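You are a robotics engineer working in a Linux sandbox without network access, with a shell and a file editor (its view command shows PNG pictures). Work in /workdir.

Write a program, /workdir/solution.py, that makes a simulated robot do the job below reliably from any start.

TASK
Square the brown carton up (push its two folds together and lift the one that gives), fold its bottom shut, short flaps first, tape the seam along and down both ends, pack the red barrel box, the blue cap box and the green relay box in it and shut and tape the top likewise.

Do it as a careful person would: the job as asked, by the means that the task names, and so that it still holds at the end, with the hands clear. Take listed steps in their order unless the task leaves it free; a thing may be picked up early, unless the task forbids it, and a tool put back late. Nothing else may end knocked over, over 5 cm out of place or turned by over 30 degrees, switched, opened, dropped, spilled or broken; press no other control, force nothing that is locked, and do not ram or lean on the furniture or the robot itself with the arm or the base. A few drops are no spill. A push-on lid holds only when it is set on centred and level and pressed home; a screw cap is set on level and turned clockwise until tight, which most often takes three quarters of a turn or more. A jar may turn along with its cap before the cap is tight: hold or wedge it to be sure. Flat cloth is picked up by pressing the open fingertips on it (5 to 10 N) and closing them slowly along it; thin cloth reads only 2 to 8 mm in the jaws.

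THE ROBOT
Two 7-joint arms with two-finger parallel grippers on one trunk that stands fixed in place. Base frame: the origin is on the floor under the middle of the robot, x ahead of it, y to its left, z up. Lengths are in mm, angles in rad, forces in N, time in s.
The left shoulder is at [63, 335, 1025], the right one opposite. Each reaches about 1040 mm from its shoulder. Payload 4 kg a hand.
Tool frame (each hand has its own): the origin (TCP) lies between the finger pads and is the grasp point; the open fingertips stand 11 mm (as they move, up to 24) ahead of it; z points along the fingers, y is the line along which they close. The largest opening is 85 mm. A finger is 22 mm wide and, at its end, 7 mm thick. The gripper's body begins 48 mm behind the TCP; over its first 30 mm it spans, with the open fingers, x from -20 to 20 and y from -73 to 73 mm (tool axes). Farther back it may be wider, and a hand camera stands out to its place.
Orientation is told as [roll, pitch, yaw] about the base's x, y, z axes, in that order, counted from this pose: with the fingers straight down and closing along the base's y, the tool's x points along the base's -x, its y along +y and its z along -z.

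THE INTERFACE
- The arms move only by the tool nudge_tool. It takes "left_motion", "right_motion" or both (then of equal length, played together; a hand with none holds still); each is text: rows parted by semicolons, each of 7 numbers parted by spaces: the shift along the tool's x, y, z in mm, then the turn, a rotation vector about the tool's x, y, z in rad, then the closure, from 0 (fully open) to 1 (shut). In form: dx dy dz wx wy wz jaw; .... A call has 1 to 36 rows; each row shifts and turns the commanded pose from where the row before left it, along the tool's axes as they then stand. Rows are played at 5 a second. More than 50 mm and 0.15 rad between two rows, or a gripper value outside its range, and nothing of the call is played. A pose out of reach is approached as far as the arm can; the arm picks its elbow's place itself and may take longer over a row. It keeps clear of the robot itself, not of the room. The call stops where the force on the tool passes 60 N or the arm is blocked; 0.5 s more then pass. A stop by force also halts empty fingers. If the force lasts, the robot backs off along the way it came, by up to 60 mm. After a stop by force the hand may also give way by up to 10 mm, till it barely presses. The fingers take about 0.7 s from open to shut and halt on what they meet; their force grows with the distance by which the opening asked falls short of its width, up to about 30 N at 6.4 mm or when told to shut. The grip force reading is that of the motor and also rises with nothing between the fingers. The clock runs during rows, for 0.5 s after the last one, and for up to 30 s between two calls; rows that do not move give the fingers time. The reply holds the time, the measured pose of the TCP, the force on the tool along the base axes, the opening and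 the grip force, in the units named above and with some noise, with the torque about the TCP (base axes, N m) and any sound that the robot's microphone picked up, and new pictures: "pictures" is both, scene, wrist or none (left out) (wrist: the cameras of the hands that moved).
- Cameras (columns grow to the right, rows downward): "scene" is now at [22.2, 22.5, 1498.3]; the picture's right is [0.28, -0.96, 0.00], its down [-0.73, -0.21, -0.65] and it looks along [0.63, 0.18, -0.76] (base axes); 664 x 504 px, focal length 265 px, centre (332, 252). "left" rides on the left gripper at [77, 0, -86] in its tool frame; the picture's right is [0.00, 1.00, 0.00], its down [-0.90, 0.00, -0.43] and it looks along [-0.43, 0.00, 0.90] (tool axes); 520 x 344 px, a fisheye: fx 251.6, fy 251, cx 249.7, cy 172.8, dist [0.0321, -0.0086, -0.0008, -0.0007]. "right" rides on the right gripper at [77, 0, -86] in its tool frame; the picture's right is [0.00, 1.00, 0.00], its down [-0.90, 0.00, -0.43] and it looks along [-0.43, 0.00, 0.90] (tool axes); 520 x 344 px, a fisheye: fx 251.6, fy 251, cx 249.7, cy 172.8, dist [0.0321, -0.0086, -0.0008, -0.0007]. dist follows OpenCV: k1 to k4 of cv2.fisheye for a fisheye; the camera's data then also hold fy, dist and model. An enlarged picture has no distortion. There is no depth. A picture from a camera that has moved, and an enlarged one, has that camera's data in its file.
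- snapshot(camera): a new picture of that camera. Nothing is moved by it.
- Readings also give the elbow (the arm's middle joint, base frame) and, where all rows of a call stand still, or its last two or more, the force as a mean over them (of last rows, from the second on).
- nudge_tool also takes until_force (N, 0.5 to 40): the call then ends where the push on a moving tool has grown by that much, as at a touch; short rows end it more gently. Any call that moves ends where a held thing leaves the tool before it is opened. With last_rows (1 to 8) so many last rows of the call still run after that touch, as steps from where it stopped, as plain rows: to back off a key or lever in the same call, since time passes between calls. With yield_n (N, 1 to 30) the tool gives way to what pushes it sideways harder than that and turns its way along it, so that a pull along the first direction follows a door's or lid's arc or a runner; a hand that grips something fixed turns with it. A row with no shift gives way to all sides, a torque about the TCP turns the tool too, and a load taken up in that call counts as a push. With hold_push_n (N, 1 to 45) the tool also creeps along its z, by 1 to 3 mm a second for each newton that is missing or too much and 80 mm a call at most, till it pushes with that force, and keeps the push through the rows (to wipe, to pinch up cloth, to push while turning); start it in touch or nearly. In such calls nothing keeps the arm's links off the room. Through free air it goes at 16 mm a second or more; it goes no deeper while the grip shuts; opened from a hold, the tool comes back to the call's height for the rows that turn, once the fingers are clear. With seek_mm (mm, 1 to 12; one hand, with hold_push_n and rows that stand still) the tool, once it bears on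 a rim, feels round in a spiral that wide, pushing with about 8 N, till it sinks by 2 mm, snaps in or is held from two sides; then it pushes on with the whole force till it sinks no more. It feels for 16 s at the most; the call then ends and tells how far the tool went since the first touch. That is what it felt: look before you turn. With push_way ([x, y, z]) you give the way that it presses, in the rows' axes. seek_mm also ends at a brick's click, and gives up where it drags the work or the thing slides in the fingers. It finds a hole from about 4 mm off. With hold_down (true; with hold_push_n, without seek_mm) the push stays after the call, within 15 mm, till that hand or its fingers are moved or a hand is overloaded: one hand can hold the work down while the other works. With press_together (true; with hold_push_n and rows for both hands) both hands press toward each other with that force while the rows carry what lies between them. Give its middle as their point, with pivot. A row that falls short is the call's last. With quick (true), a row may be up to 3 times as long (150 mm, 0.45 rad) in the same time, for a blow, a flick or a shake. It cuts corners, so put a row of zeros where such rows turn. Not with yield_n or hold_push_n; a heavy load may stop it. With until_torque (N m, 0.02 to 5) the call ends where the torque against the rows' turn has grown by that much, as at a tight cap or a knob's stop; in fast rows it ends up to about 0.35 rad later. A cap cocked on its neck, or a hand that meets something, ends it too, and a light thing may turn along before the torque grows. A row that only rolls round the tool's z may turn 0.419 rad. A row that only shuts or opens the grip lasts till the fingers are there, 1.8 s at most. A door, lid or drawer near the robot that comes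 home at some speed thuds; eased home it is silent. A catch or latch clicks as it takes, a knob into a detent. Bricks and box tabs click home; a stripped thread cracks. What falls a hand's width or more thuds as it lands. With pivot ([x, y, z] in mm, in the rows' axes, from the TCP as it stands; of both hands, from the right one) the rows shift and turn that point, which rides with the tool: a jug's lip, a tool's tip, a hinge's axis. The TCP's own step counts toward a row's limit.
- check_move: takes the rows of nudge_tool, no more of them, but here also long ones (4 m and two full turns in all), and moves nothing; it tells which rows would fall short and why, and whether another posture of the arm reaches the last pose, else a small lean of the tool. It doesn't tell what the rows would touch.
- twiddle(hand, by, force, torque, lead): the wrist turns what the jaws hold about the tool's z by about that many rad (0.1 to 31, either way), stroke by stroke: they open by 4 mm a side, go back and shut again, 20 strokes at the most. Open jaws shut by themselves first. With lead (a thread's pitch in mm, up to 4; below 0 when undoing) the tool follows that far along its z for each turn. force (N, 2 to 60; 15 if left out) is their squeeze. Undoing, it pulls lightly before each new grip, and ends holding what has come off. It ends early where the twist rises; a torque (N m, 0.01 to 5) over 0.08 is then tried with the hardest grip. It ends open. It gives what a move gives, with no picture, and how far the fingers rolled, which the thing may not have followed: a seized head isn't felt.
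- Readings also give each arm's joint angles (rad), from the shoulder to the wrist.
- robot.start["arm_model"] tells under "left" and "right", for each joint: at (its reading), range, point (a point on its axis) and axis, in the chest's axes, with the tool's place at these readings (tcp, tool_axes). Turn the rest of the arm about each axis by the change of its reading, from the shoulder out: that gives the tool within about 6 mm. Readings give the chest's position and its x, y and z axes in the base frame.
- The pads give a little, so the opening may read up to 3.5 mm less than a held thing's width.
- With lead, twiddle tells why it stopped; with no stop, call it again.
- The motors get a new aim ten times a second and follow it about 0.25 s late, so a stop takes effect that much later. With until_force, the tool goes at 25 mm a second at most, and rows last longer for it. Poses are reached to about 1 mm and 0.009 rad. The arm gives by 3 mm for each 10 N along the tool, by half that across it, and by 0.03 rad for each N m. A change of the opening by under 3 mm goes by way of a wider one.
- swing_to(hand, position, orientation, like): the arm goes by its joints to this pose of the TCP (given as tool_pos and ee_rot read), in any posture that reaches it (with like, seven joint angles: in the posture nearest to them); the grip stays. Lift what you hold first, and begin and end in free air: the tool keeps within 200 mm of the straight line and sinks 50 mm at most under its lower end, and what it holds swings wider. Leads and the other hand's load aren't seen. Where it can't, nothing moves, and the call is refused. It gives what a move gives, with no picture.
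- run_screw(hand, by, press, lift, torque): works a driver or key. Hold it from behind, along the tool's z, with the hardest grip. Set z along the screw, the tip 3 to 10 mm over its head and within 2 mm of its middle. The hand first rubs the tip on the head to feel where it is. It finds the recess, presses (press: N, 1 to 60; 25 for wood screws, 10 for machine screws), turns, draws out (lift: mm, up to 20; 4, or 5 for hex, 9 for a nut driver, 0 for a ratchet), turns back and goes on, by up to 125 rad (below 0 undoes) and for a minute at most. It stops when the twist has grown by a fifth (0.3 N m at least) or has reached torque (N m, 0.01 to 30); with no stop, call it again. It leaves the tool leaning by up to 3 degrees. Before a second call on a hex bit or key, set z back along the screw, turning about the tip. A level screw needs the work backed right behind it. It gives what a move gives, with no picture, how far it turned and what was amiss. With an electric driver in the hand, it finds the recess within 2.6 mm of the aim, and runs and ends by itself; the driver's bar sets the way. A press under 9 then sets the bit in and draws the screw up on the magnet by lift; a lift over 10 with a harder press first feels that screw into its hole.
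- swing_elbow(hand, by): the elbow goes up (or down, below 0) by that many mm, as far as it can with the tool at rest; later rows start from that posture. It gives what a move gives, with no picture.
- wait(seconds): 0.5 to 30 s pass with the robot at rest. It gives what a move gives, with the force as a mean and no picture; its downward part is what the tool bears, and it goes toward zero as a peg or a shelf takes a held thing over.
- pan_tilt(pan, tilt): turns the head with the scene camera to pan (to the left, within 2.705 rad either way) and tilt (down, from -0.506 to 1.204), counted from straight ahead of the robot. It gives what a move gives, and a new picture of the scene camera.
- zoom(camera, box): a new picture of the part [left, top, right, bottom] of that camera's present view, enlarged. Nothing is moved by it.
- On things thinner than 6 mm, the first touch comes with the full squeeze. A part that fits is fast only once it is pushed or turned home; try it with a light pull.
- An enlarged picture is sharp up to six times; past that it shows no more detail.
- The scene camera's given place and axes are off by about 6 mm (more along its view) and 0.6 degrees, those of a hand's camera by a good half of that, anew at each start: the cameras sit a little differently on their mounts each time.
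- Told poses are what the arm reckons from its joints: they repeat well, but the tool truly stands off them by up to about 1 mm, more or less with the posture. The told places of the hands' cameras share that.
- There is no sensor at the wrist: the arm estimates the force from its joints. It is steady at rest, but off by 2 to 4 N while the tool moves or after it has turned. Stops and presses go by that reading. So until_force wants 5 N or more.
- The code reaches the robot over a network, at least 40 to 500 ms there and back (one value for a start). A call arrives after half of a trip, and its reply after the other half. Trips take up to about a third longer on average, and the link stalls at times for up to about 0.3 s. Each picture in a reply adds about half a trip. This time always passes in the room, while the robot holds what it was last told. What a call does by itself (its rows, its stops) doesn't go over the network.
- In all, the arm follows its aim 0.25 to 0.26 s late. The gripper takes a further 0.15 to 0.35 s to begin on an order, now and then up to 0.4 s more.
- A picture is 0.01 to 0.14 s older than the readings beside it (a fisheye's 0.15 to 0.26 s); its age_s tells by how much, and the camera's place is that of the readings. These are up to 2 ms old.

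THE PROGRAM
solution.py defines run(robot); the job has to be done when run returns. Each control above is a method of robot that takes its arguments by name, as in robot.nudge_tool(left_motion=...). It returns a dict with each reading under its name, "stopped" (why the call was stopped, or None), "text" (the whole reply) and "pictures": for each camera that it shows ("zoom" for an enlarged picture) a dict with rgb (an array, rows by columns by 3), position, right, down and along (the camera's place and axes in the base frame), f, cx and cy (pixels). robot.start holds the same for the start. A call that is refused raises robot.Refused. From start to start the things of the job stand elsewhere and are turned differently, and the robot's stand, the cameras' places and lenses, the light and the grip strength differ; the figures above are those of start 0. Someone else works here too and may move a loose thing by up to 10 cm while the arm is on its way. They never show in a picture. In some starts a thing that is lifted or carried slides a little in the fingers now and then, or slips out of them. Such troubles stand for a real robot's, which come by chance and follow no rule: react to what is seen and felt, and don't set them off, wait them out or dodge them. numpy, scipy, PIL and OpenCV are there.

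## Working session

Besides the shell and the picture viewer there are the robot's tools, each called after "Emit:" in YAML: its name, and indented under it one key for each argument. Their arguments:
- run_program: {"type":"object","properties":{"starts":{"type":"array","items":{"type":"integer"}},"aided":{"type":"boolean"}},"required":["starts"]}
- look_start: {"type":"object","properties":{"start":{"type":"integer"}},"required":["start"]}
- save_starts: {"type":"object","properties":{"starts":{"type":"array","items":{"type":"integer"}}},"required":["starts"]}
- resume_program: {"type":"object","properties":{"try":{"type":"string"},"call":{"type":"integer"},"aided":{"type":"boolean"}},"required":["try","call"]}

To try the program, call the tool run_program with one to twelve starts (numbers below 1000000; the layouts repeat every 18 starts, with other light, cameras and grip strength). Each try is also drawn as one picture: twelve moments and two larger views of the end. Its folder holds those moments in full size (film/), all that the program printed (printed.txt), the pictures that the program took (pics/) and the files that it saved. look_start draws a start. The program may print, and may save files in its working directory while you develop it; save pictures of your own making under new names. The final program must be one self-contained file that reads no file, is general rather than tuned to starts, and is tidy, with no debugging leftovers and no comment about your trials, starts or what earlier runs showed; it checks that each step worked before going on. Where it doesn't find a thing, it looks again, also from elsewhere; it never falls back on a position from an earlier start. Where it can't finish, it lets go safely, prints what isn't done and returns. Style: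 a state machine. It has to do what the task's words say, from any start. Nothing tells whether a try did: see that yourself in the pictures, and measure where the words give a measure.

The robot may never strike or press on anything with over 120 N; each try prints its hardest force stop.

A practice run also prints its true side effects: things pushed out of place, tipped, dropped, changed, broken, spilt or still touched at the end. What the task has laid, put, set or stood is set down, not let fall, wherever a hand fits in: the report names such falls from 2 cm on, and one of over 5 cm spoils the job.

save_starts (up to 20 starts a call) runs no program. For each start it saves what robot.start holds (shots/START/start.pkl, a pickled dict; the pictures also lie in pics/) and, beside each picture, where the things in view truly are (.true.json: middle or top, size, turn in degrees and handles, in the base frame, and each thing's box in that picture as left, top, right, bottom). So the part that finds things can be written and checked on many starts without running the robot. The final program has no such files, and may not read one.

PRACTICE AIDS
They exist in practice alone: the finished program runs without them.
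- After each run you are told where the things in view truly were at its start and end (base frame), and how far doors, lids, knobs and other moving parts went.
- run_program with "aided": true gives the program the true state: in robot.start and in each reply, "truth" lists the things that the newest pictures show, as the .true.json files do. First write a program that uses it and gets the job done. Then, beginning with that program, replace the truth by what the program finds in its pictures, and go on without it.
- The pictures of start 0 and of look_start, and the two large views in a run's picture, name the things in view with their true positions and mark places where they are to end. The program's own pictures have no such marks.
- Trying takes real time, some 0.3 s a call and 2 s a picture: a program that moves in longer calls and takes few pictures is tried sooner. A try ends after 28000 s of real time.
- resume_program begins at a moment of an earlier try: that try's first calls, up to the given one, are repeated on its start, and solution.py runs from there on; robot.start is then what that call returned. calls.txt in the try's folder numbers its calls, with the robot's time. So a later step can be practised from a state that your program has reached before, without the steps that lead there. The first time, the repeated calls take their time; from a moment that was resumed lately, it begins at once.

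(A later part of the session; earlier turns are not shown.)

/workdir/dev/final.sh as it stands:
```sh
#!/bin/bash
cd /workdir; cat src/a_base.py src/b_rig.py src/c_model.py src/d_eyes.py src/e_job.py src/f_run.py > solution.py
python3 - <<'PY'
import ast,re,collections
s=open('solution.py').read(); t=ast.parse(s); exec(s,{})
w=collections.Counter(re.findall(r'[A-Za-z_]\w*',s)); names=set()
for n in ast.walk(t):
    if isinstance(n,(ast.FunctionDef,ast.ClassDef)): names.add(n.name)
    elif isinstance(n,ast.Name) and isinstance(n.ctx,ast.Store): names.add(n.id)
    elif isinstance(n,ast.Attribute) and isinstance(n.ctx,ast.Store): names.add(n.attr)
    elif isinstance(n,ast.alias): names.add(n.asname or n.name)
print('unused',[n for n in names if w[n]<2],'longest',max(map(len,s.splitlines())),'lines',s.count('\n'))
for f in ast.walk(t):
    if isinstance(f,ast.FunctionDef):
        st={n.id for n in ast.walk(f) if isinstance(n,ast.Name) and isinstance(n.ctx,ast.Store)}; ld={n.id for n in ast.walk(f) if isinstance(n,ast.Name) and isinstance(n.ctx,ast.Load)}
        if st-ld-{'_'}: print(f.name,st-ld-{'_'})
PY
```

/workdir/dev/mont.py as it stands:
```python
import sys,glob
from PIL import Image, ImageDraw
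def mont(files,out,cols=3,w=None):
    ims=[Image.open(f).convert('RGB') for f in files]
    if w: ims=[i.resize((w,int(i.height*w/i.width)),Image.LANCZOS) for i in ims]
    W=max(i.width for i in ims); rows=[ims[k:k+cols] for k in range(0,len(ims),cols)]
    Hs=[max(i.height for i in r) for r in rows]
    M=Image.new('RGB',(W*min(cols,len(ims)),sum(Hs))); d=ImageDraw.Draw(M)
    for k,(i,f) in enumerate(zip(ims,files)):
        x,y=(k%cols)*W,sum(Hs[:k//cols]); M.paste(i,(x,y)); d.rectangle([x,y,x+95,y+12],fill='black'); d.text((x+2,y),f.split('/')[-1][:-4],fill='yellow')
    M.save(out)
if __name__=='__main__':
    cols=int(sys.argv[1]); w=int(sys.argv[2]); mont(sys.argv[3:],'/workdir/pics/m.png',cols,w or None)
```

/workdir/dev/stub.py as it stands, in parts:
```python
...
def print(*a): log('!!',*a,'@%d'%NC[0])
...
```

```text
truly, at the start (base frame, mm): brown carton middle [538.0, 5.0, 742.0], turned -93.0 degrees; red barrel box middle [413.0, 305.0, 755.0], turned -98.0 degrees; brown carton inside top [496.0, 7.0, 818.0], turned -93.0 degrees; blue cap box middle [616.0, 316.0, 758.0], turned 71.0 degrees; green relay box middle [580.0, 183.0, 756.0], turned -177.0 degrees; brown carton back wall middle [530.0, -145.0, 751.0], turned to 178.0 degrees (shut 90.0, open 0.0); brown carton back top flap middle [617.0, -149.0, 751.0], turned to 0.0 degrees (shut 90.0, open 0.0); brown carton back bottom flap middle [444.0, -140.0, 751.0], turned to 0.0 degrees (shut 90.0, open 0.0); brown carton left wall middle [540.0, 40.0, 748.0], turned to 2.0 degrees (shut 90.0, open 0.0); brown carton front top flap middle [624.0, 1.0, 742.0], turned to 0.0 degrees (shut 90.0, open 0.0); brown carton front bottom flap middle [452.0, 9.0, 742.0], turned to 0.0 degrees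 (shut 90.0, open 0.0); brown carton left top flap middle [622.0, 36.0, 748.0], turned to 0.0 degrees (shut 90.0, open 0.0); brown carton left bottom flap middle [457.0, 44.0, 748.0], turned to 0.0 degrees (shut 90.0, open 0.0); leaflet middle [857.0, -103.0, 873.0], turned -84.0 degrees; red tape gun middle [559.0, -431.0, 769.0], turned 10.0 degrees
truly, at the end (base frame, mm): brown carton middle [466.0, -6.0, 790.0], turned 6.0 degrees; red barrel box middle [397.0, -93.0, 762.0], turned 99.0 degrees; brown carton inside top [474.0, -83.0, 748.0], turned 6.0 degrees; blue cap box middle [554.0, -74.0, 765.0], turned -84.0 degrees; green relay box middle [475.0, -86.0, 760.0], turned 97.0 degrees; brown carton back top flap middle [479.0, -121.0, 838.0], turned to 90.2 degrees (shut 90.0, open 0.0); brown carton back wall middle [483.0, -159.0, 790.0], turned to 90.2 degrees (shut 90.0, open 0.0); brown carton left top flap middle [401.0, -91.0, 834.0], turned to 90.0 degrees (shut 90.0, open 0.0); red tape gun middle [561.0, -431.0, 769.0], turned 10.0 degrees; brown carton right top flap middle [548.0, -75.0, 834.0], turned to 90.0 degrees (shut 90.0, open 0.0); brown carton front top flap middle [470.0, -44.0, 838.0], turned to 90.3 degrees (shut 90.0, open 0.0); brown carton left wall middle [363.0, -95.0, 790.0], turned to 89.8 degrees (shut 90.0, open 0.0); brown carton back bottom flap middle [479.0, -121.0, 742.0], turned to 90.0 degrees (shut 90.0, open 0.0); brown carton left bottom flap middle [401.0, -91.0, 745.0], turned to 89.7 degrees (shut 90.0, open 0.0); brown carton right wall middle [586.0, -71.0, 790.0], turned to 89.8 degrees (shut 90.0, open 0.0)
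truly, parts that move: brown carton back wall turns from 90 (shut) to 0 (open) degrees: 178 at the start, 45 to 178 on the way, 90.2 at the end; brown carton back top flap turns from 90 (shut) to 0 (open) degrees: 0 at the start, -1.8 to 90.3 on the way, 90.2 at the end; brown carton back bottom flap turns from 90 (shut) to 0 (open) degrees: 0 at the start, -0.4 to 90.3 on the way, 90 at the end; brown carton left wall turns from 90 (shut) to 0 (open) degrees: 2 at the start, 2 to 135 on the way, 89.8 at the end; brown carton front top flap turns from 90 (shut) to 0 (open) degrees: 0 at the start, -2 to 90.3 on the way, 90.3 at the end; brown carton front bottom flap turns from 90 (shut) to 0 (open) degrees: 0 at the start, 0 to 90.4 on the way, 90 at the end; brown carton left top flap turns from 90 (shut) to 0 (open) degrees: 0 at the start, 0 to 126.1 on the way, 90 at the end; brown carton left bottom flap turns from 90 (shut) to 0 (open) degrees: 0 at the start, -0.4 to 140.9 on the way, 89.7 at the end

start 1012: the program ran to its end; ended at 1202 s after 483 calls; force stops 0; side effects: none; picture: runs/063_start1012/film.png
truly, at the start (base frame, mm): red barrel box middle [441.0, 229.0, 755.0], turned 166.0 degrees; brown carton inside top [496.0, 50.0, 818.0], turned -113.0 degrees; blue cap box middle [605.0, 215.0, 758.0], turned 99.0 degrees; green relay box middle [744.0, 297.0, 756.0], turned -71.0 degrees; brown carton left bottom flap middle [473.0, 98.0, 748.0], turned to 0.0 degrees (shut 90.0, open 0.0); brown carton back wall middle [477.0, -104.0, 751.0], turned to 178.0 degrees (shut 90.0, open 0.0); brown carton back bottom flap middle [397.0, -71.0, 751.0], turned to 0.0 degrees (shut 90.0, open 0.0); brown carton front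 bottom flap middle [456.0, 67.0, 742.0], turned to 0.0 degrees (shut 90.0, open 0.0); brown carton back top flap middle [556.0, -138.0, 751.0], turned to 0.0 degrees (shut 90.0, open 0.0); brown carton left wall middle [549.0, 66.0, 748.0], turned to 2.0 degrees (shut 90.0, open 0.0); brown carton front top flap middle [615.0, 0.0, 742.0], turned to 0.0 degrees (shut 90.0, open 0.0); brown carton left top flap middle [625.0, 34.0, 748.0], turned to 0.0 degrees (shut 90.0, open 0.0)
truly, at the end (base frame, mm): brown carton middle [468.0, -10.0, 790.0], turned 7.0 degrees; red barrel box middle [399.0, -93.0, 762.0], turned 99.0 degrees; brown carton inside top [477.0, -86.0, 748.0], turned 7.0 degrees; blue cap box middle [555.0, -75.0, 765.0], turned -83.0 degrees; green relay box middle [477.0, -87.0, 760.0], turned 97.0 degrees; brown carton back top flap middle [480.0, -125.0, 838.0], turned to 90.2 degrees (shut 90.0, open 0.0); brown carton back wall middle [485.0, -163.0, 790.0], turned to 89.4 degrees (shut 90.0, open 0.0); brown carton left top flap middle [403.0, -96.0, 834.0], turned to 90.0 degrees (shut 90.0, open 0.0); red tape gun middle [562.0, -429.0, 769.0], turned 10.0 degrees; brown carton right top flap middle [549.0, -77.0, 834.0], turned to 90.0 degrees (shut 90.0, open 0.0); brown carton front top flap middle [472.0, -48.0, 838.0], turned to 90.3 degrees (shut 90.0, open 0.0); brown carton left wall middle [365.0, -100.0, 790.0], turned to 90.6 degrees (shut 90.0, open 0.0); brown carton back bottom flap middle [480.0, -125.0, 742.0], turned to 90.0 degrees (shut 90.0, open 0.0); brown carton left bottom flap middle [403.0, -96.0, 745.0], turned to 89.7 degrees (shut 90.0, open 0.0); brown carton right wall middle [587.0, -73.0, 790.0], turned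 to 90.6 degrees (shut 90.0, open 0.0)
truly, parts that move: brown carton left bottom flap turns from 90 (shut) to 0 (open) degrees: 0 at the start, -0.1 to 146.7 on the way, 89.7 at the end; brown carton back wall turns from 90 (shut) to 0 (open) degrees: 178 at the start, 45 to 178 on the way, 89.4 at the end; brown carton back bottom flap turns from 90 (shut) to 0 (open) degrees: 0 at the start, -0.3 to 90.5 on the way, 90 at the end; brown carton front bottom flap turns from 90 (shut) to 0 (open) degrees: 0 at the start, 0 to 90.5 on the way, 90 at the end; brown carton back top flap turns from 90 (shut) to 0 (open) degrees: 0 at the start, -1.4 to 90.3 on the way, 90.2 at the end; brown carton left wall turns from 90 (shut) to 0 (open) degrees: 2 at the start, 2 to 135 on the way, 90.6 at the end; brown carton front top flap turns from 90 (shut) to 0 (open) degrees: 0 at the start, -1.9 to 90.3 on the way, 90.3 at the end; brown carton left top flap turns from 90 (shut) to 0 (open) degrees: 0 at the start, 0 to 126.9 on the way, 90 at the end

start 1013: the program ran to its end; ended at 1236 s after 498 calls; force stops 0; side effects: none; picture: runs/063_start1013/film.png
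truly, at the start (base frame, mm): brown carton middle [495.0, -15.0, 742.0], turned -90.0 degrees; red barrel box middle [408.0, 259.0, 755.0], turned 60.0 degrees; brown carton inside top [453.0, -15.0, 818.0], turned -90.0 degrees; blue cap box middle [473.0, 152.0, 758.0], turned 174.0 degrees; green relay box middle [650.0, 190.0, 756.0], turned -86.0 degrees; brown carton back wall middle [495.0, -165.0, 751.0], turned to 178.0 degrees (shut 90.0, open 0.0); brown carton back top flap middle [581.0, -165.0, 751.0], turned to 0.0 degrees (shut 90.0, open 0.0); brown carton front top flap middle [581.0, -15.0, 742.0], turned to 0.0 degrees (shut 90.0, open 0.0); brown carton left wall middle [495.0, 20.0, 748.0], turned to 2.0 degrees (shut 90.0, open 0.0); brown carton back bottom flap middle [409.0, -165.0, 751.0], turned to 0.0 degrees (shut 90.0, open 0.0); brown carton left top flap middle [577.0, 20.0, 748.0], turned to 0.0 degrees (shut 90.0, open 0.0); brown carton front bottom flap middle [409.0, -15.0, 742.0], turned to 0.0 degrees (shut 90.0, open 0.0); brown carton left bottom flap middle [413.0, 20.0, 748.0], turned to 0.0 degrees (shut 90.0, open 0.0); leaflet middle [819.0, -90.0, 873.0], turned -90.0 degrees; red tape gun middle [509.0, -431.0, 769.0], turned 10.0 degrees
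truly, at the end (base frame, mm): brown carton middle [405.0, -10.0, 790.0], turned 15.0 degrees; red barrel box middle [348.0, -104.0, 762.0], turned -73.0 degrees; brown carton inside top [425.0, -85.0, 748.0], turned 15.0 degrees; blue cap box middle [501.0, -63.0, 765.0], turned 104.0 degrees; green relay box middle [423.0, -84.0, 760.0], turned 105.0 degrees; brown carton back top flap middle [433.0, -123.0, 838.0], turned to 90.2 degrees (shut 90.0, open 0.0); red tape gun middle [511.0, -428.0, 769.0], turned 10.0 degrees; brown carton back wall middle [442.0, -159.0, 790.0], turned to 89.4 degrees (shut 90.0, open 0.0); brown carton left top flap middle [353.0, -104.0, 834.0], turned to 90.0 degrees (shut 90.0, open 0.0); brown carton right top flap middle [495.0, -66.0, 834.0], turned to 90.0 degrees (shut 90.0, open 0.0); brown carton front top flap middle [415.0, -47.0, 838.0], turned to 90.3 degrees (shut 90.0, open 0.0); brown carton left wall middle [316.0, -113.0, 790.0], turned to 90.6 degrees (shut 90.0, open 0.0); brown carton back bottom flap middle [433.0, -123.0, 742.0], turned to 90.0 degrees (shut 90.0, open 0.0); brown carton left bottom flap middle [353.0, -104.0, 745.0], turned to 89.7 degrees (shut 90.0, open 0.0); brown carton right wall middle [532.0, -57.0, 790.0], turned to 90.6 degrees (shut 90.0, open 0.0)
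truly, parts that move: brown carton back wall turns from 90 (shut) to 0 (open) degrees: 178 at the start, 45 to 178 on the way, 89.4 at the end; brown carton back top flap turns from 90 (shut) to 0 (open) degrees: 0 at the start, -1.1 to 90.3 on the way, 90.2 at the end; brown carton front top flap turns from 90 (shut) to 0 (open) degrees: 0 at the start, -2.7 to 90.3 on the way, 90.3 at the end; brown carton left wall turns from 90 (shut) to 0 (open) degrees: 2 at the start, 2 to 135 on the way, 90.6 at the end; brown carton back bottom flap turns from 90 (shut) to 0 (open) degrees: 0 at the start, 0 to 90.4 on the way, 90 at the end; brown carton left top flap turns from 90 (shut) to 0 (open) degrees: 0 at the start, 0 to 125.3 on the way, 90 at the end; brown carton front bottom flap turns from 90 (shut) to 0 (open) degrees: 0 at the start, -0.1 to 90.4 on the way, 90 at the end; brown carton left bottom flap turns from 90 (shut) to 0 (open) degrees: 0 at the start, -0.2 to 146.9 on the way, 89.7 at the end

start 1014: the program ran to its end; ended at 1320 s after 492 calls; force stops 0; side effects: none; picture: runs/063_start1014/film.png
truly, at the start (base frame, mm): brown carton middle [587.0, 12.0, 742.0], turned -73.0 degrees; red barrel box middle [417.0, 188.0, 755.0], turned -97.0 degrees; brown carton inside top [547.0, -1.0, 818.0], turned -73.0 degrees; blue cap box middle [542.0, 264.0, 758.0], turned 111.0 degrees; green relay box middle [701.0, 217.0, 756.0], turned 92.0 degrees; brown carton back bottom flap middle [549.0, -157.0, 751.0], turned to 0.0 degrees (shut 90.0, open 0.0); brown carton back wall middle [632.0, -131.0, 751.0], turned to 178.0 degrees (shut 90.0, open 0.0); brown carton front bottom flap middle [504.0, -14.0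, 742.0], turned to 0.0 degrees (shut 90.0, open 0.0); brown carton left bottom flap middle [498.0, 21.0, 748.0], turned to 0.0 degrees (shut 90.0, open 0.0); brown carton left wall middle [576.0, 45.0, 748.0], turned to 2.0 degrees (shut 90.0, open 0.0); brown carton back top flap middle [714.0, -105.0, 751.0], turned to 0.0 degrees (shut 90.0, open 0.0); brown carton front top flap middle [669.0, 38.0, 742.0], turned to 0.0 degrees (shut 90.0, open 0.0); brown carton left top flap middle [655.0, 70.0, 748.0], turned to 0.0 degrees (shut 90.0, open 0.0); red tape gun middle [559.0, -381.0, 769.0], turned 10.0 degrees; leaflet middle [880.0, -8.0, 873.0], turned -82.0 degrees
truly, at the end (base frame, mm): brown carton middle [463.0, -8.0, 790.0], turned 6.0 degrees; red barrel box middle [394.0, -89.0, 762.0], turned 98.0 degrees; brown carton inside top [471.0, -84.0, 748.0], turned 6.0 degrees; blue cap box middle [551.0, -71.0, 765.0], turned -84.0 degrees; green relay box middle [473.0, -83.0, 760.0], turned -83.0 degrees; brown carton back top flap middle [479.0, -122.0, 838.0], turned to 90.2 degrees (shut 90.0, open 0.0); red tape gun middle [562.0, -382.0, 769.0], turned 9.0 degrees; brown carton back wall middle [484.0, -160.0, 790.0], turned to 91.7 degrees (shut 90.0, open 0.0); brown carton left top flap middle [400.0, -91.0, 834.0], turned to 90.0 degrees (shut 90.0, open 0.0); brown carton right top flap middle [547.0, -77.0, 834.0], turned to 90.0 degrees (shut 90.0, open 0.0); brown carton front top flap middle [467.0, -46.0, 838.0], turned to 90.3 degrees (shut 90.0, open 0.0); brown carton left wall middle [362.0, -96.0, 790.0], turned to 88.3 degrees (shut 90.0, open 0.0); brown carton back bottom flap middle [479.0, -122.0, 742.0], turned to 90.0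 degrees (shut 90.0, open 0.0); brown carton left bottom flap middle [400.0, -91.0, 745.0], turned to 89.7 degrees (shut 90.0, open 0.0); brown carton right wall middle [584.0, -72.0, 790.0], turned to 88.3 degrees (shut 90.0, open 0.0); wide-bore barrel middle [550.0, -610.0, 752.0], turned -90.0 degrees
truly, parts that move: brown carton back bottom flap turns from 90 (shut) to 0 (open) degrees: 0 at the start, -0.1 to 90.3 on the way, 90 at the end; brown carton back wall turns from 90 (shut) to 0 (open) degrees: 178 at the start, 45 to 178 on the way, 91.7 at the end; brown carton front bottom flap turns from 90 (shut) to 0 (open) degrees: 0 at the start, 0 to 90.4 on the way, 90 at the end; brown carton left bottom flap turns from 90 (shut) to 0 (open) degrees: 0 at the start, -0.2 to 149.1 on the way, 89.7 at the end; brown carton left wall turns from 90 (shut) to 0 (open) degrees: 2 at the start, 2 to 135 on the way, 88.3 at the end; brown carton back top flap turns from 90 (shut) to 0 (open) degrees: 0 at the start, -1.3 to 90.3 on the way, 90.2 at the end; brown carton front top flap turns from 90 (shut) to 0 (open) degrees: 0 at the start, -2.1 to 90.3 on the way, 90.3 at the end; brown carton left top flap turns from 90 (shut) to 0 (open) degrees: 0 at the start, 0 to 126.8 on the way, 90 at the end
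take_box: the green box has moved

start 1015: the program ran to its end; ended at 1292 s after 493 calls; force stops 0; side effects: none; picture: runs/063_start1015/film.png
truly, at the start (base frame, mm): brown carton middle [490.0, -68.0, 742.0], turned -98.0 degrees; red barrel box middle [333.0, 208.0, 755.0], turned 59.0 degrees; brown carton inside top [448.0, -62.0, 818.0], turned -98.0 degrees; blue cap box middle [597.0, 111.0, 758.0], turned -18.0 degrees; green relay box middle [452.0, 251.0, 756.0], turned -124.0 degrees; brown carton back wall middle [469.0, -216.0, 751.0], turned to 178.0 degrees (shut 90.0, open 0.0); brown carton back top flap middle [555.0, -228.0, 751.0], turned to 0.0 degrees (shut 90.0, open 0.0); brown carton front top flap middle [575.0, -79.0, 742.0], turned to 0.0 degrees (shut 90.0, open 0.0); brown carton left top flap middle [576.0, -44.0, 748.0], turned to 0.0 degrees (shut 90.0, open 0.0); brown carton left wall middle [494.0, -33.0, 748.0], turned to 2.0 degrees (shut 90.0, open 0.0); brown carton back bottom flap middle [384.0, -204.0, 751.0], turned to 0.0 degrees (shut 90.0, open 0.0); brown carton front bottom flap middle [404.0, -56.0, 742.0], turned to 0.0 degrees (shut 90.0, open 0.0); brown carton left bottom flap middle [413.0, -22.0, 748.0], turned to 0.0 degrees (shut 90.0, open 0.0); leaflet middle [791.0, -39.0, 873.0], turned -85.0 degrees; red tape gun middle [459.0, -431.0, 769.0], turned 10.0 degrees
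truly, at the end (base frame, mm): brown carton middle [344.0, -13.0, 790.0], turned 23.0 degrees; red barrel box middle [301.0, -112.0, 762.0], turned -66.0 degrees; brown carton inside top [374.0, -84.0, 748.0], turned 23.0 degrees; blue cap box middle [447.0, -53.0, 765.0], turned -68.0 degrees; green relay box middle [373.0, -82.0, 760.0], turned 113.0 degrees; red tape gun middle [460.0, -428.0, 769.0], turned 10.0 degrees; brown carton back top flap middle [387.0, -120.0, 838.0], turned to 90.2 degrees (shut 90.0, open 0.0); brown carton back wall middle [402.0, -155.0, 790.0], turned to 89.4 degrees (shut 90.0, open 0.0); brown carton left top flap middle [305.0, -113.0, 834.0], turned to 90.0 degrees (shut 90.0, open 0.0); brown carton right top flap middle [441.0, -55.0, 834.0], turned to 90.0 degrees (shut 90.0, open 0.0); brown carton front top flap middle [359.0, -48.0, 838.0], turned to 90.3 degrees (shut 90.0, open 0.0); brown carton left wall middle [270.0, -127.0, 790.0], turned to 90.6 degrees (shut 90.0, open 0.0); brown carton back bottom flap middle [387.0, -120.0, 742.0], turned to 90.1 degrees (shut 90.0, open 0.0); brown carton right wall middle [476.0, -41.0, 790.0], turned to 90.6 degrees (shut 90.0, open 0.0); brown carton left bottom flap middle [305.0, -113.0, 745.0], turned to 89.8 degrees (shut 90.0, open 0.0)
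truly, parts that move: brown carton back wall turns from 90 (shut) to 0 (open) degrees: 178 at the start, 45 to 178 on the way, 89.4 at the end; brown carton back top flap turns from 90 (shut) to 0 (open) degrees: 0 at the start, -1.4 to 90.3 on the way, 90.2 at the end; brown carton front top flap turns from 90 (shut) to 0 (open) degrees: 0 at the start, -2.3 to 90.4 on the way, 90.3 at the end; brown carton left top flap turns from 90 (shut) to 0 (open) degrees: 0 at the start, 0 to 126.8 on the way, 90 at the end; brown carton left wall turns from 90 (shut) to 0 (open) degrees: 2 at the start, 2 to 135 on the way, 90.6 at the end; brown carton back bottom flap turns from 90 (shut) to 0 (open) degrees: 0 at the start, 0 to 90.4 on the way, 90.1 at the end; brown carton front bottom flap turns from 90 (shut) to 0 (open) degrees: 0 at the start, -0.1 to 90.5 on the way, 90.1 at the end; brown carton left bottom flap turns from 90 (shut) to 0 (open) degrees: 0 at the start, -0.1 to 148.2 on the way, 89.8 at the end

start 1016: the program ran to its end; ended at 1153 s after 482 calls; force stops 0; side effects: none; picture: runs/063_start1016/film.png
truly, at the start (base frame, mm): brown carton middle [525.0, 50.0, 742.0], turned -117.0 degrees; red barrel box middle [365.0, 296.0, 755.0], turned 135.0 degrees; brown carton inside top [488.0, 69.0, 818.0], turned -117.0 degrees; blue cap box middle [455.0, 422.0, 758.0], turned -97.0 degrees; green relay box middle [561.0, 238.0, 756.0], turned 43.0 degrees; brown carton back bottom flap middle [380.0, -44.0, 751.0], turned to 0.0 degrees (shut 90.0, open 0.0); brown carton back wall middle [457.0, -84.0, 751.0], turned to 178.0 degrees (shut 90.0, open 0.0); brown carton front bottom flap middle [449.0, 89.0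, 742.0], turned to 0.0 degrees (shut 90.0, open 0.0); brown carton left bottom flap middle [468.0, 118.0, 748.0], turned to 0.0 degrees (shut 90.0, open 0.0); brown carton left wall middle [542.0, 81.0, 748.0], turned to 2.0 degrees (shut 90.0, open 0.0); brown carton back top flap middle [534.0, -123.0, 751.0], turned to 0.0 degrees (shut 90.0, open 0.0); brown carton front top flap middle [602.0, 10.0, 742.0], turned to 0.0 degrees (shut 90.0, open 0.0); brown carton left top flap middle [615.0, 43.0, 748.0], turned to 0.0 degrees (shut 90.0, open 0.0); leaflet middle [804.0, 118.0, 873.0], turned -82.0 degrees
truly, at the end (base frame, mm): brown carton middle [406.0, 28.0, 790.0], turned 15.0 degrees; red barrel box middle [348.0, -63.0, 762.0], turned 107.0 degrees; brown carton inside top [426.0, -46.0, 748.0], turned 15.0 degrees; blue cap box middle [501.0, -26.0, 765.0], turned 104.0 degrees; green relay box middle [425.0, -48.0, 760.0], turned -75.0 degrees; red tape gun middle [510.0, -330.0, 769.0], turned 9.0 degrees; brown carton back top flap middle [434.0, -84.0, 838.0], turned to 90.2 degrees (shut 90.0, open 0.0); brown carton back wall middle [444.0, -121.0, 790.0], turned to 89.5 degrees (shut 90.0, open 0.0); brown carton left top flap middle [354.0, -66.0, 834.0], turned to 90.0 degrees (shut 90.0, open 0.0); wide-bore barrel middle [500.0, -560.0, 752.0], turned -90.0 degrees; brown carton right top flap middle [496.0, -27.0, 834.0], turned to 90.0 degrees (shut 90.0, open 0.0); brown carton left wall middle [317.0, -76.0, 790.0], turned to 90.5 degrees (shut 90.0, open 0.0); brown carton front top flap middle [416.0, -9.0, 838.0], turned to 90.3 degrees (shut 90.0, open 0.0); brown carton back bottom flap middle [434.0, -84.0, 742.0], turned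 to 90.1 degrees (shut 90.0, open 0.0); wide-bore barrel middle [430.0, -630.0, 752.0], turned -10.0 degrees
truly, parts that move: brown carton back bottom flap turns from 90 (shut) to 0 (open) degrees: 0 at the start, -0.4 to 90.4 on the way, 90.1 at the end; brown carton back wall turns from 90 (shut) to 0 (open) degrees: 178 at the start, 45 to 178 on the way, 89.5 at the end; brown carton front bottom flap turns from 90 (shut) to 0 (open) degrees: 0 at the start, 0 to 90.5 on the way, 90.1 at the end; brown carton left bottom flap turns from 90 (shut) to 0 (open) degrees: 0 at the start, -0.1 to 152.3 on the way, 89.8 at the end; brown carton left wall turns from 90 (shut) to 0 (open) degrees: 2 at the start, 2 to 135 on the way, 90.5 at the end; brown carton back top flap turns from 90 (shut) to 0 (open) degrees: 0 at the start, -1.4 to 90.3 on the way, 90.2 at the end; brown carton front top flap turns from 90 (shut) to 0 (open) degrees: 0 at the start, -2 to 90.3 on the way, 90.3 at the end; brown carton left top flap turns from 90 (shut) to 0 (open) degrees: 0 at the start, 0 to 126.4 on the way, 90 at the end

start 1017: the program ran to its end; ended at 1211 s after 508 calls; force stops 0; side effects: none; picture: runs/063_start1017/film.png
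truly, at the start (base frame, mm): brown carton middle [551.0, 53.0, 742.0], turned -79.0 degrees; red barrel box middle [478.0, 290.0, 755.0], turned 69.0 degrees; brown carton inside top [510.0, 45.0, 818.0], turned -79.0 degrees; blue cap box middle [631.0, 294.0, 758.0], turned 142.0 degrees; green relay box middle [708.0, 152.0, 756.0], turned 85.0 degrees; brown carton back bottom flap middle [495.0, -110.0, 751.0], turned to 0.0 degrees (shut 90.0, open 0.0); brown carton back wall middle [579.0, -94.0, 751.0], turned to 178.0 degrees (shut 90.0, open 0.0); brown carton front bottom flap middle [466.0, 37.0, 742.0], turned to 0.0 degrees (shut 90.0, open 0.0); brown carton left bottom flap middle [464.0, 72.0, 748.0], turned to 0.0 degrees (shut 90.0, open 0.0); brown carton back top flap middle [664.0, -78.0, 751.0], turned to 0.0 degrees (shut 90.0, open 0.0); brown carton left wall middle [545.0, 88.0, 748.0], turned to 2.0 degrees (shut 90.0, open 0.0); brown carton front top flap middle [636.0, 70.0, 742.0], turned to 0.0 degrees (shut 90.0, open 0.0); brown carton left top flap middle [626.0, 103.0, 748.0], turned to 0.0 degrees (shut 90.0, open 0.0)
truly, at the end (base frame, mm): brown carton middle [466.0, -8.0, 790.0], turned 7.0 degrees; red barrel box middle [397.0, -92.0, 762.0], turned -81.0 degrees; brown carton inside top [476.0, -84.0, 748.0], turned 7.0 degrees; blue cap box middle [553.0, -71.0, 765.0], turned 97.0 degrees; green relay box middle [476.0, -84.0, 760.0], turned -82.0 degrees; brown carton back top flap middle [479.0, -123.0, 838.0], turned to 90.2 degrees (shut 90.0, open 0.0); brown carton back wall middle [484.0, -161.0, 790.0], turned to 89.7 degrees (shut 90.0, open 0.0); brown carton left top flap middle [402.0, -93.0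, 834.0], turned to 90.0 degrees (shut 90.0, open 0.0); red tape gun middle [566.0, -429.0, 769.0], turned 9.0 degrees; brown carton right top flap middle [548.0, -75.0, 834.0], turned to 90.0 degrees (shut 90.0, open 0.0); brown carton front top flap middle [471.0, -46.0, 838.0], turned to 90.3 degrees (shut 90.0, open 0.0); brown carton left wall middle [364.0, -98.0, 790.0], turned to 90.3 degrees (shut 90.0, open 0.0); brown carton back bottom flap middle [479.0, -123.0, 742.0], turned to 90.1 degrees (shut 90.0, open 0.0); brown carton left bottom flap middle [402.0, -93.0, 745.0], turned to 89.8 degrees (shut 90.0, open 0.0); brown carton right wall middle [586.0, -71.0, 790.0], turned to 90.3 degrees (shut 90.0, open 0.0)
truly, parts that move: brown carton back bottom flap turns from 90 (shut) to 0 (open) degrees: 0 at the start, -0.3 to 90.4 on the way, 90.1 at the end; brown carton back wall turns from 90 (shut) to 0 (open) degrees: 178 at the start, 45 to 178 on the way, 89.7 at the end; brown carton front bottom flap turns from 90 (shut) to 0 (open) degrees: 0 at the start, 0 to 90.5 on the way, 90.1 at the end; brown carton left bottom flap turns from 90 (shut) to 0 (open) degrees: 0 at the start, 0 to 151.2 on the way, 89.8 at the end; brown carton back top flap turns from 90 (shut) to 0 (open) degrees: 0 at the start, -1.5 to 90.3 on the way, 90.2 at the end; brown carton left wall turns from 90 (shut) to 0 (open) degrees: 2 at the start, 2 to 135 on the way, 90.3 at the end; brown carton front top flap turns from 90 (shut) to 0 (open) degrees: 0 at the start, -1.5 to 90.4 on the way, 90.3 at the end; brown carton left top flap turns from 90 (shut) to 0 (open) degrees: 0 at the start, 0 to 127.4 on the way, 90 at the end
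pack_box: the load slipped out of the left hand
take_box: the blue box has moved

start 1018: the program ran to its end; ended at 1246 s after 479 calls; force stops 0; side effects: none; picture: runs/063_start1018/film.png
truly, at the start (base frame, mm): brown carton middle [626.0, -5.0, 742.0], turned -75.0 degrees; red barrel box middle [527.0, 199.0, 755.0], turned -140.0 degrees; brown carton inside top [586.0, -16.0, 818.0], turned -75.0 degrees; blue cap box middle [683.0, 193.0, 758.0], turned 76.0 degrees; green relay box middle [681.0, 364.0, 756.0], turned 117.0 degrees; brown carton front bottom flap middle [543.0, -28.0, 742.0], turned to 0.0 degrees (shut 90.0, open 0.0); brown carton left bottom flap middle [537.0, 7.0, 748.0], turned to 0.0 degrees (shut 90.0, open 0.0); brown carton back bottom flap middle [583.0, -172.0, 751.0], turned to 0.0 degrees (shut 90.0, open 0.0); brown carton left wall middle [617.0, 29.0, 748.0], turned to 2.0 degrees (shut 90.0, open 0.0); brown carton back wall middle [666.0, -149.0, 751.0], turned to 178.0 degrees (shut 90.0, open 0.0); brown carton left top flap middle [696.0, 51.0, 748.0], turned to 0.0 degrees (shut 90.0, open 0.0); brown carton front top flap middle [709.0, 18.0, 742.0], turned to 0.0 degrees (shut 90.0, open 0.0); brown carton back top flap middle [749.0, -126.0, 751.0], turned to 0.0 degrees (shut 90.0, open 0.0)
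truly, at the end (base frame, mm): brown carton middle [582.0, -7.0, 790.0], turned -10.0 degrees; red barrel box middle [495.0, -69.0, 762.0], turned 82.0 degrees; brown carton inside top [569.0, -82.0, 748.0], turned -10.0 degrees; blue cap box middle [651.0, -93.0, 765.0], turned -101.0 degrees; green relay box middle [573.0, -81.0, 760.0], turned -100.0 degrees; brown carton back top flap middle [569.0, -121.0, 838.0], turned to 90.2 degrees (shut 90.0, open 0.0); brown carton back wall middle [563.0, -159.0, 790.0], turned to 92.5 degrees (shut 90.0, open 0.0); brown carton left top flap middle [500.0, -69.0, 834.0], turned to 90.0 degrees (shut 90.0, open 0.0); red tape gun middle [662.0, -382.0, 769.0], turned 9.0 degrees; brown carton left wall middle [462.0, -65.0, 790.0], turned to 87.5 degrees (shut 90.0, open 0.0); brown carton right top flap middle [645.0, -97.0, 834.0], turned to 90.0 degrees (shut 90.0, open 0.0); brown carton front top flap middle [575.0, -44.0, 838.0], turned to 90.3 degrees (shut 90.0, open 0.0); brown carton back bottom flap middle [569.0, -121.0, 742.0], turned to 90.0 degrees (shut 90.0, open 0.0); brown carton left bottom flap middle [500.0, -69.0, 745.0], turned to 89.7 degrees (shut 90.0, open 0.0)
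truly, parts that move: brown carton front bottom flap turns from 90 (shut) to 0 (open) degrees: 0 at the start, 0 to 90.3 on the way, 90 at the end; brown carton left bottom flap turns from 90 (shut) to 0 (open) degrees: 0 at the start, -0.3 to 148.9 on the way, 89.7 at the end; brown carton back bottom flap turns from 90 (shut) to 0 (open) degrees: 0 at the start, -0.2 to 90.3 on the way, 90 at the end; brown carton left wall turns from 90 (shut) to 0 (open) degrees: 2 at the start, 2 to 135 on the way, 87.5 at the end; brown carton back wall turns from 90 (shut) to 0 (open) degrees: 178 at the start, 45 to 178 on the way, 92.5 at the end; brown carton left top flap turns from 90 (shut) to 0 (open) degrees: 0 at the start, 0 to 126.2 on the way, 90 at the end; brown carton front top flap turns from 90 (shut) to 0 (open) degrees: 0 at the start, -1.5 to 90.3 on the way, 90.3 at the end; brown carton back top flap turns from 90 (shut) to 0 (open) degrees: 0 at the start, -0.5 to 90.3 on the way, 90.2 at the end

start 1019: the program ran to its end; ended at 1167 s after 472 calls; force stops 0; side effects: none; picture: runs/063_start1019/film.png
truly, at the start (base frame, mm): brown carton middle [575.0, 83.0, 742.0], turned -88.0 degrees; red barrel box middle [414.0, 363.0, 755.0], turned 124.0 degrees; brown carton inside top [533.0, 82.0, 818.0], turned -88.0 degrees; blue cap box middle [538.0, 273.0, 758.0], turned -45.0 degrees; green relay box middle [631.0, 390.0, 756.0], turned 80.0 degrees; brown carton back bottom flap middle [493.0, -69.0, 751.0], turned to 0.0 degrees (shut 90.0, open 0.0); brown carton left bottom flap middle [492.0, 116.0, 748.0], turned to 0.0 degrees (shut 90.0, open 0.0); brown carton left wall middle [574.0, 118.0, 748.0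], turned to 2.0 degrees (shut 90.0, open 0.0); brown carton front bottom flap middle [489.0, 81.0, 742.0], turned to 0.0 degrees (shut 90.0, open 0.0); brown carton back wall middle [580.0, -67.0, 751.0], turned to 178.0 degrees (shut 90.0, open 0.0); brown carton left top flap middle [657.0, 121.0, 748.0], turned to 0.0 degrees (shut 90.0, open 0.0); brown carton front top flap middle [662.0, 86.0, 742.0], turned to 0.0 degrees (shut 90.0, open 0.0); brown carton back top flap middle [666.0, -64.0, 751.0], turned to 0.0 degrees (shut 90.0, open 0.0)
truly, at the end (base frame, mm): brown carton middle [467.0, 30.0, 790.0], turned 6.0 degrees; red barrel box middle [396.0, -53.0, 762.0], turned -82.0 degrees; brown carton inside top [475.0, -46.0, 748.0], turned 6.0 degrees; blue cap box middle [553.0, -35.0, 765.0], turned -84.0 degrees; green relay box middle [475.0, -46.0, 760.0], turned -83.0 degrees; red tape gun middle [562.0, -328.0, 769.0], turned 10.0 degrees; brown carton back top flap middle [481.0, -85.0, 838.0], turned to 90.2 degrees (shut 90.0, open 0.0); brown carton back wall middle [485.0, -123.0, 790.0], turned to 90.6 degrees (shut 90.0, open 0.0); brown carton left top flap middle [402.0, -54.0, 834.0], turned to 90.0 degrees (shut 90.0, open 0.0); wide-bore barrel middle [550.0, -560.0, 752.0], turned -90.0 degrees; brown carton right top flap middle [549.0, -39.0, 834.0], turned to 90.0 degrees (shut 90.0, open 0.0); brown carton left wall middle [365.0, -59.0, 790.0], turned to 89.4 degrees (shut 90.0, open 0.0); brown carton front top flap middle [471.0, -8.0, 838.0], turned to 90.3 degrees (shut 90.0, open 0.0); brown carton back bottom flap middle [481.0, -85.0, 742.0], turned to 90.0 degrees (shut 90.0, open 0.0); wide-bore barrel middle [480.0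, -630.0, 752.0], turned -10.0 degrees
truly, parts that move: brown carton back bottom flap turns from 90 (shut) to 0 (open) degrees: 0 at the start, -0.2 to 90.4 on the way, 90 at the end; brown carton left bottom flap turns from 90 (shut) to 0 (open) degrees: 0 at the start, -0.3 to 151.1 on the way, 89.7 at the end; brown carton left wall turns from 90 (shut) to 0 (open) degrees: 2 at the start, 2 to 135 on the way, 89.4 at the end; brown carton front bottom flap turns from 90 (shut) to 0 (open) degrees: 0 at the start, -0.4 to 90.5 on the way, 90 at the end; brown carton back wall turns from 90 (shut) to 0 (open) degrees: 178 at the start, 45 to 178 on the way, 90.6 at the end; brown carton left top flap turns from 90 (shut) to 0 (open) degrees: 0 at the start, 0 to 126.2 on the way, 90 at the end; brown carton front top flap turns from 90 (shut) to 0 (open) degrees: 0 at the start, -1.9 to 90.3 on the way, 90.3 at the end; brown carton back top flap turns from 90 (shut) to 0 (open) degrees: 0 at the start, -0.9 to 90.3 on the way, 90.2 at the end
```

View /workdir/runs/063_start1009/film.png

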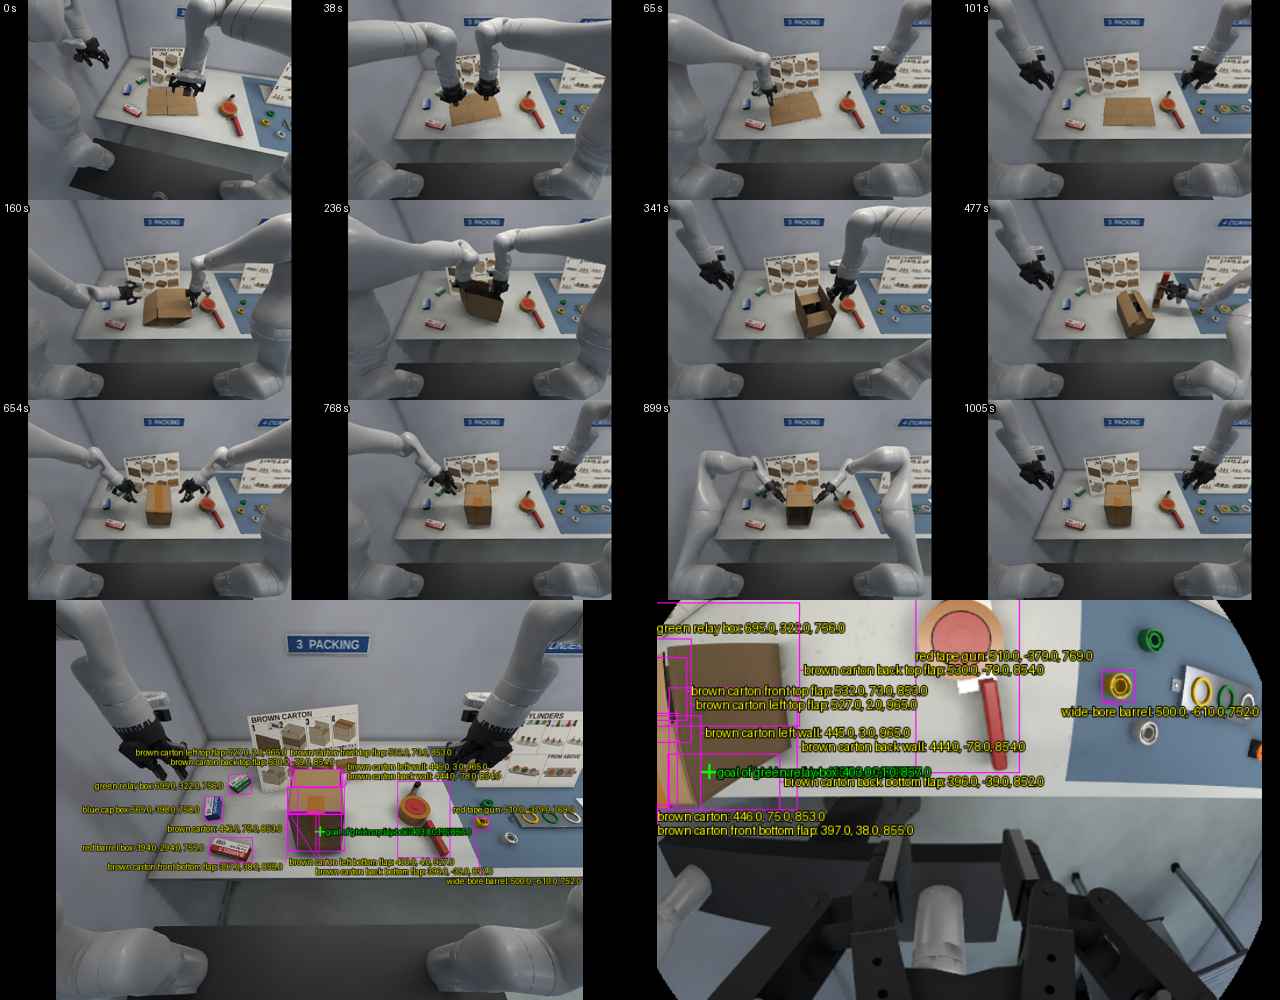

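```bash
cd /workdir; cp -r src bak/src063; ls runs/063_start1009; ls runs/063_start1009/pics/*.png | tail -45 | xargs -n1 basename | tr '\n' ' '; tail -60 runs/063_start1009/calls.txt | cut -c1-40 | paste - - - -
```

```text
calls.txt
film
film.png
pics
printed.txt
solution.py
227_zoom.png 232_zoom.png 233_zoom.png 239_zoom.png 241_zoom.png 243_zoom.png 245_zoom.png 251_zoom.png 259_zoom.png 281_zoom.png 282_zoom.png 285_zoom.png 288_zoom.png 294_zoom.png 307_zoom.png 308_zoom.png 315_zoom.png 328_zoom.png 329_zoom.png 336_zoom.png 349_zoom.png 350_zoom.png 351_zoom.png 357_zoom.png 368_zoom.png 369_zoom.png 376_zoom.png 387_zoom.png 388_zoom.png 395_zoom.png 406_zoom.png 407_zoom.png 408_zoom.png 415_zoom.png 427_zoom.png 428_zoom.png 434_zoom.png 447_zoom.png 448_zoom.png 454_zoom.png 467_zoom.png 468_zoom.png 469_zoom.png 475_zoom.png 487_zoom.png 379 881.1 s swing_to	380 882.5 s nudge_tool	381 882.6 s zoom	382 883.0 s zoom
383 888.0 s swing_to	384 889.2 s nudge_tool	385 894.0 s swing_to	386 895.4 s nudge_tool
387 896.6 s nudge_tool	388 896.8 s zoom	389 899.0 s nudge_tool	390 900.6 s nudge_tool
391 905.3 s nudge_tool	392 907.6 s nudge_tool	393 908.8 s nudge_tool	394 910.6 s nudge_tool
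395 913.8 s nudge_tool	396 918.3 s swing_to	397 919.5 s nudge_tool	398 924.1 s swing_to
399 925.5 s nudge_tool	400 925.6 s zoom	401 926.0 s zoom	402 931.0 s swing_to
403 932.2 s nudge_tool	404 937.0 s swing_to	405 938.4 s nudge_tool	406 939.6 s nudge_tool
407 939.7 s zoom	408 942.0 s nudge_tool	409 943.6 s nudge_tool	410 948.3 s nudge_tool
411 950.4 s nudge_tool	412 951.5 s nudge_tool	413 953.3 s nudge_tool	414 956.6 s nudge_tool
415 961.1 s swing_to	416 962.4 s nudge_tool	417 966.9 s swing_to	418 968.3 s nudge_tool
419 968.5 s zoom	420 968.8 s zoom	421 969.1 s zoom	422 973.7 s swing_to
423 975.1 s nudge_tool	424 979.5 s swing_to	425 980.9 s nudge_tool	426 982.2 s nudge_tool
427 982.4 s zoom	428 983.8 s nudge_tool	429 985.4 s nudge_tool	430 989.3 s nudge_tool
431 990.3 s nudge_tool	432 992.3 s nudge_tool	433 994.1 s nudge_tool	434 998.5 s swing_to
435 999.7 s nudge_tool	436 1004.0 s swing_to	437 1005.2 s nudge_tool	438 1005.4 s zoom
```

```bash
cd /workdir && python3 dev/mont.py 6 220 $(for n in 288 307 328 349 368 387 406 427 447 467 487; do echo runs/063_start1009/pics/${n}_zoom.png; done) runs/063_start1009/pics/395_zoom.png; python3 - <<'E'
L=[l.split() for l in open('/workdir/runs/063_start1009/calls.txt')]
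print(' '.join('%s%s'%(l[3][0],'' if l[3]!='zoom' else l[0]) for l in L[235:]))
E
sed -n 300,303p runs/063_start1009/calls.txt | cut -c1-300
```

```text
n s n n s n z242 z243 s n z246 n s z249 s n s n n z255 n n n n n n n s n s n z267 z268 s n s n n z274 n n n n n n n n s n s n z287 z288 s n s n n z294 n n n n n n n s n s n z306 z307 z308 s n s n n z314 n n n n n n s n s n z325 z326 s n s n n z332 n n n n n n s n s n z343 z344 s n s n n z350 n n n n n n s n s n z361 z362 z363 s n s n n z369 n n n n n n n s n s n z381 z382 s n s n n z388 n n n n n n n s n s n z400 z401 s n s n n z407 n n n n n n n s n s n z419 z420 z421 s n s n n z427 n n n n n n s n s n z438
300 711.1 s nudge_tool
301 714.3 s nudge_tool
302 718.8 s swing_to
303 720.3 s nudge_tool
```

View /workdir/pics/m.png

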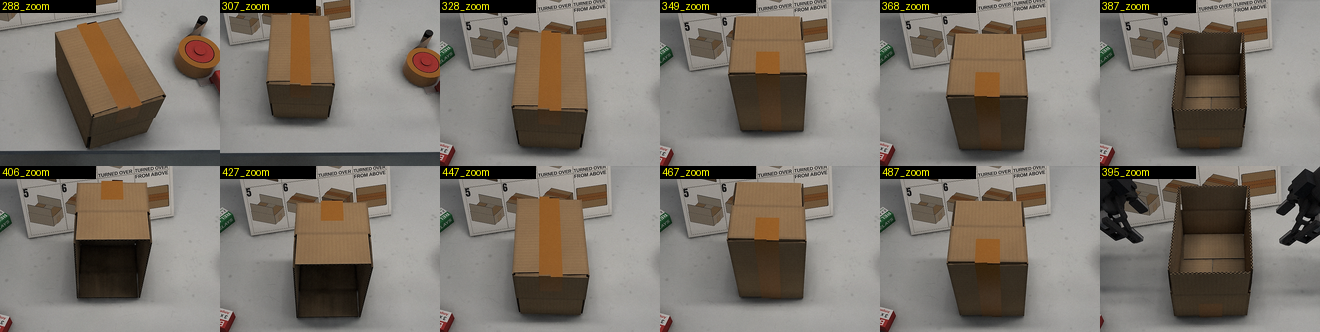

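```bash
cd /workdir && cat dev/sim.py | head -60; python3 dev/mont.py 4 330 $(for n in 308 315 328 329 336 349 350 351; do echo runs/063_start1009/pics/${n}_zoom.png; done)
```

```text
"""offline kinematic run of the job on all layouts: python3 dev/sim.py [layouts]"""
import sys,os,pickle,json,glob,traceback,numpy as np
os.chdir('/tmp'); W='/workdir/'
ns={}
for f in ('src/a_base.py','src/b_rig.py','src/c_model.py','src/d_eyes.py','src/e_job.py'): exec(compile(open(W+f).read(),W+f,'exec'),ns)
globals().update({k:v for k,v in ns.items() if not k.startswith('__') and k!='print'})
NAMES={'red':'red barrel box','blue':'blue cap box','green':'green relay box','orange and red':'red tape gun'}
def layout(s):
    T={}
    for f in glob.glob(W+f'shots/{s}/pics/*.true.json'):
        d=json.load(open(f)); d=d if isinstance(d,list) else d.get('things',d)
        for t in d: T[t['name']]=t
    T.setdefault('brown carton',dict(centre=[500,50,742],yaw=-90))
    g={0:(609,-331),1:(509,-331),8:(509,-331),15:(609,-381),16:(559,-381)}.get(s)
    if g: T['red tape gun']=dict(centre=[*g,769],yaw=10)
    T.setdefault('leaflet',dict(centre=[T['red tape gun']['centre'][0]+285,-60,873],yaw=-85))
    return T
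BODY=np.array([(0,0,10,15),(0,45,-50,28),(0,-45,-50,28),(82,0,-100,22),(-42,0,-104,20),(0,0,-130,42),(0,0,-220,42),(0,0,-309,48)],float)
def where():
    f=sys._getframe()
    while 'e_job' not in f.f_code.co_filename: f=f.f_back
    return str(f.f_lineno)
class Fake:
    class Refused(Exception): pass
    def __init__(s,n):
        s.o=pickle.load(open(W+f'shots/{n}/start.pkl','rb')); s.start=dict(s.o); s.LAYOUT=layout(n); s.A={h:Arm(h,s.o) for h in HANDS}
        s.q={h:np.array(s.o[h+'_joint angles']) for h in HANDS}; s.P={h:Pose(np.array(s.o[h+'_tool_pos']),Rotation.from_euler('xyz',s.o[h+'_ee_rot']).as_matrix()@NEUTRAL,0) for h in HANDS}; s.m={}; s.state=''; s.ne=0
    def out(s):
        for h in HANDS: s.o[h+'_tool_pos']=list(s.P[h].p); s.o[h+'_ee_rot']=list(Rotation.from_matrix(s.P[h].R@NEUTRAL).as_euler('xyz')); s.o[h+'_joint angles']=list(s.q[h])
        return dict(s.o,stopped=None,text='heard: snap',time_s=0)
    def rec(s,k,v):
        if v<s.m.get(k,(1e9,))[0]: s.m[k]=(v,s.state+':'+where())
    def check(s):
        B={}; T=s.LAYOUT; g=np.array(T['red tape gun']['centre'])
        for h in HANDS:
            p,R,P,_=s.A[h].forward(s.q[h]); B[h]=np.vstack([np.c_[p+BODY[:,:3]@R.T,BODY[:,3]],np.c_[np.linspace(P[5],P[3],6),np.full(6,48)]])
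            s.rec('j6'+h[0],s.q[h][5]*100); [s.rec('lim%d%s'%(i+1,h[0]),100*(s.A[h].limits[1][i]-abs(s.q[h][i]))) for i in (4,5,6)]; s.rec('far',733-s.A[h].stretch(Pose(p,R,0))); s.rec('near',s.A[h].stretch(Pose(p,R,0))-243)
            s.rec('table',(B[h][3:,2]-B[h][3:,3]-TABLE).min())
        s.rec('gap',(np.linalg.norm(B['left'][:,None,:3]-B['right'][:,:3],axis=2)-B['left'][:,None,3]-B['right'][:,3]).min())
        s.rec('wall',(g[1]+916-B['left'][:,1]-B['left'][:,3]).min()); A=np.vstack(list(B.values()))
        if s.job.rig.held['right']: G=R@GUN_HAND.T; A=np.vstack([A,np.r_[p+G@(GUN_ROLL-GUN_GRIP),58],np.r_[p+G@(vec(-145,-17,0)-GUN_GRIP),15]]); s.rec('handle_x',A[-1,0])
        L=(A[:,:3]-T['leaflet']['centre'])@turn(UP,T['leaflet']['yaw']+90); u=np.clip((L[:,0]+97)*.451+(L[:,2]+133)*.892,0,297)
        s.rec('leaf',(np.linalg.norm(L-np.c_[u*.451-97,np.clip(L[:,1],-210,210),u*.892-133],axis=1)-A[:,3]).min())
    def nudge_tool(s,**kw):
        rows={h:[np.array(r.split(),float) for r in kw[h+'_motion'].split(';')] for h in HANDS if h+'_motion' in kw}
        for i in range(len(list(rows.values())[0])):
            for h in rows:
                r=rows[h][i]; p,R,_=s.P[h]; assert np.linalg.norm(r[:3])<=50 and np.linalg.norm(r[3:6])<=.15
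                s.P[h]=Pose(p+R@r[:3],R@Rotation.from_rotvec(r[3:6]).as_matrix(),0); s.q[h]=s.A[h].follow(s.q[h],s.P[h])
            s.check()
        return s.out()
    def swing_to(s,hand,position,orientation,like):
        s.P[hand]=Pose(np.array(position),Rotation.from_euler('xyz',orientation).as_matrix()@NEUTRAL,0); q=s.A[hand].follow(np.array(like),s.P[hand]); assert q is not None,'swing'
        for x in np.linspace(s.q[hand],q,8): s.q[hand]=x; s.check()
        return s.out()
    def swing_elbow(s,hand,by):
        s.ne+=1; q=s.A[hand].posture(s.P[hand])
        if s.q[hand][5]<0: q[4:]=np.radians(wrap(np.degrees(q[4:])*(1,-1,1)+(180,0,180)))
        q=s.A[hand].follow(.75*q+.25*s.q[hand],s.P[hand])
        if q is not None: s.q[hand]=q
```

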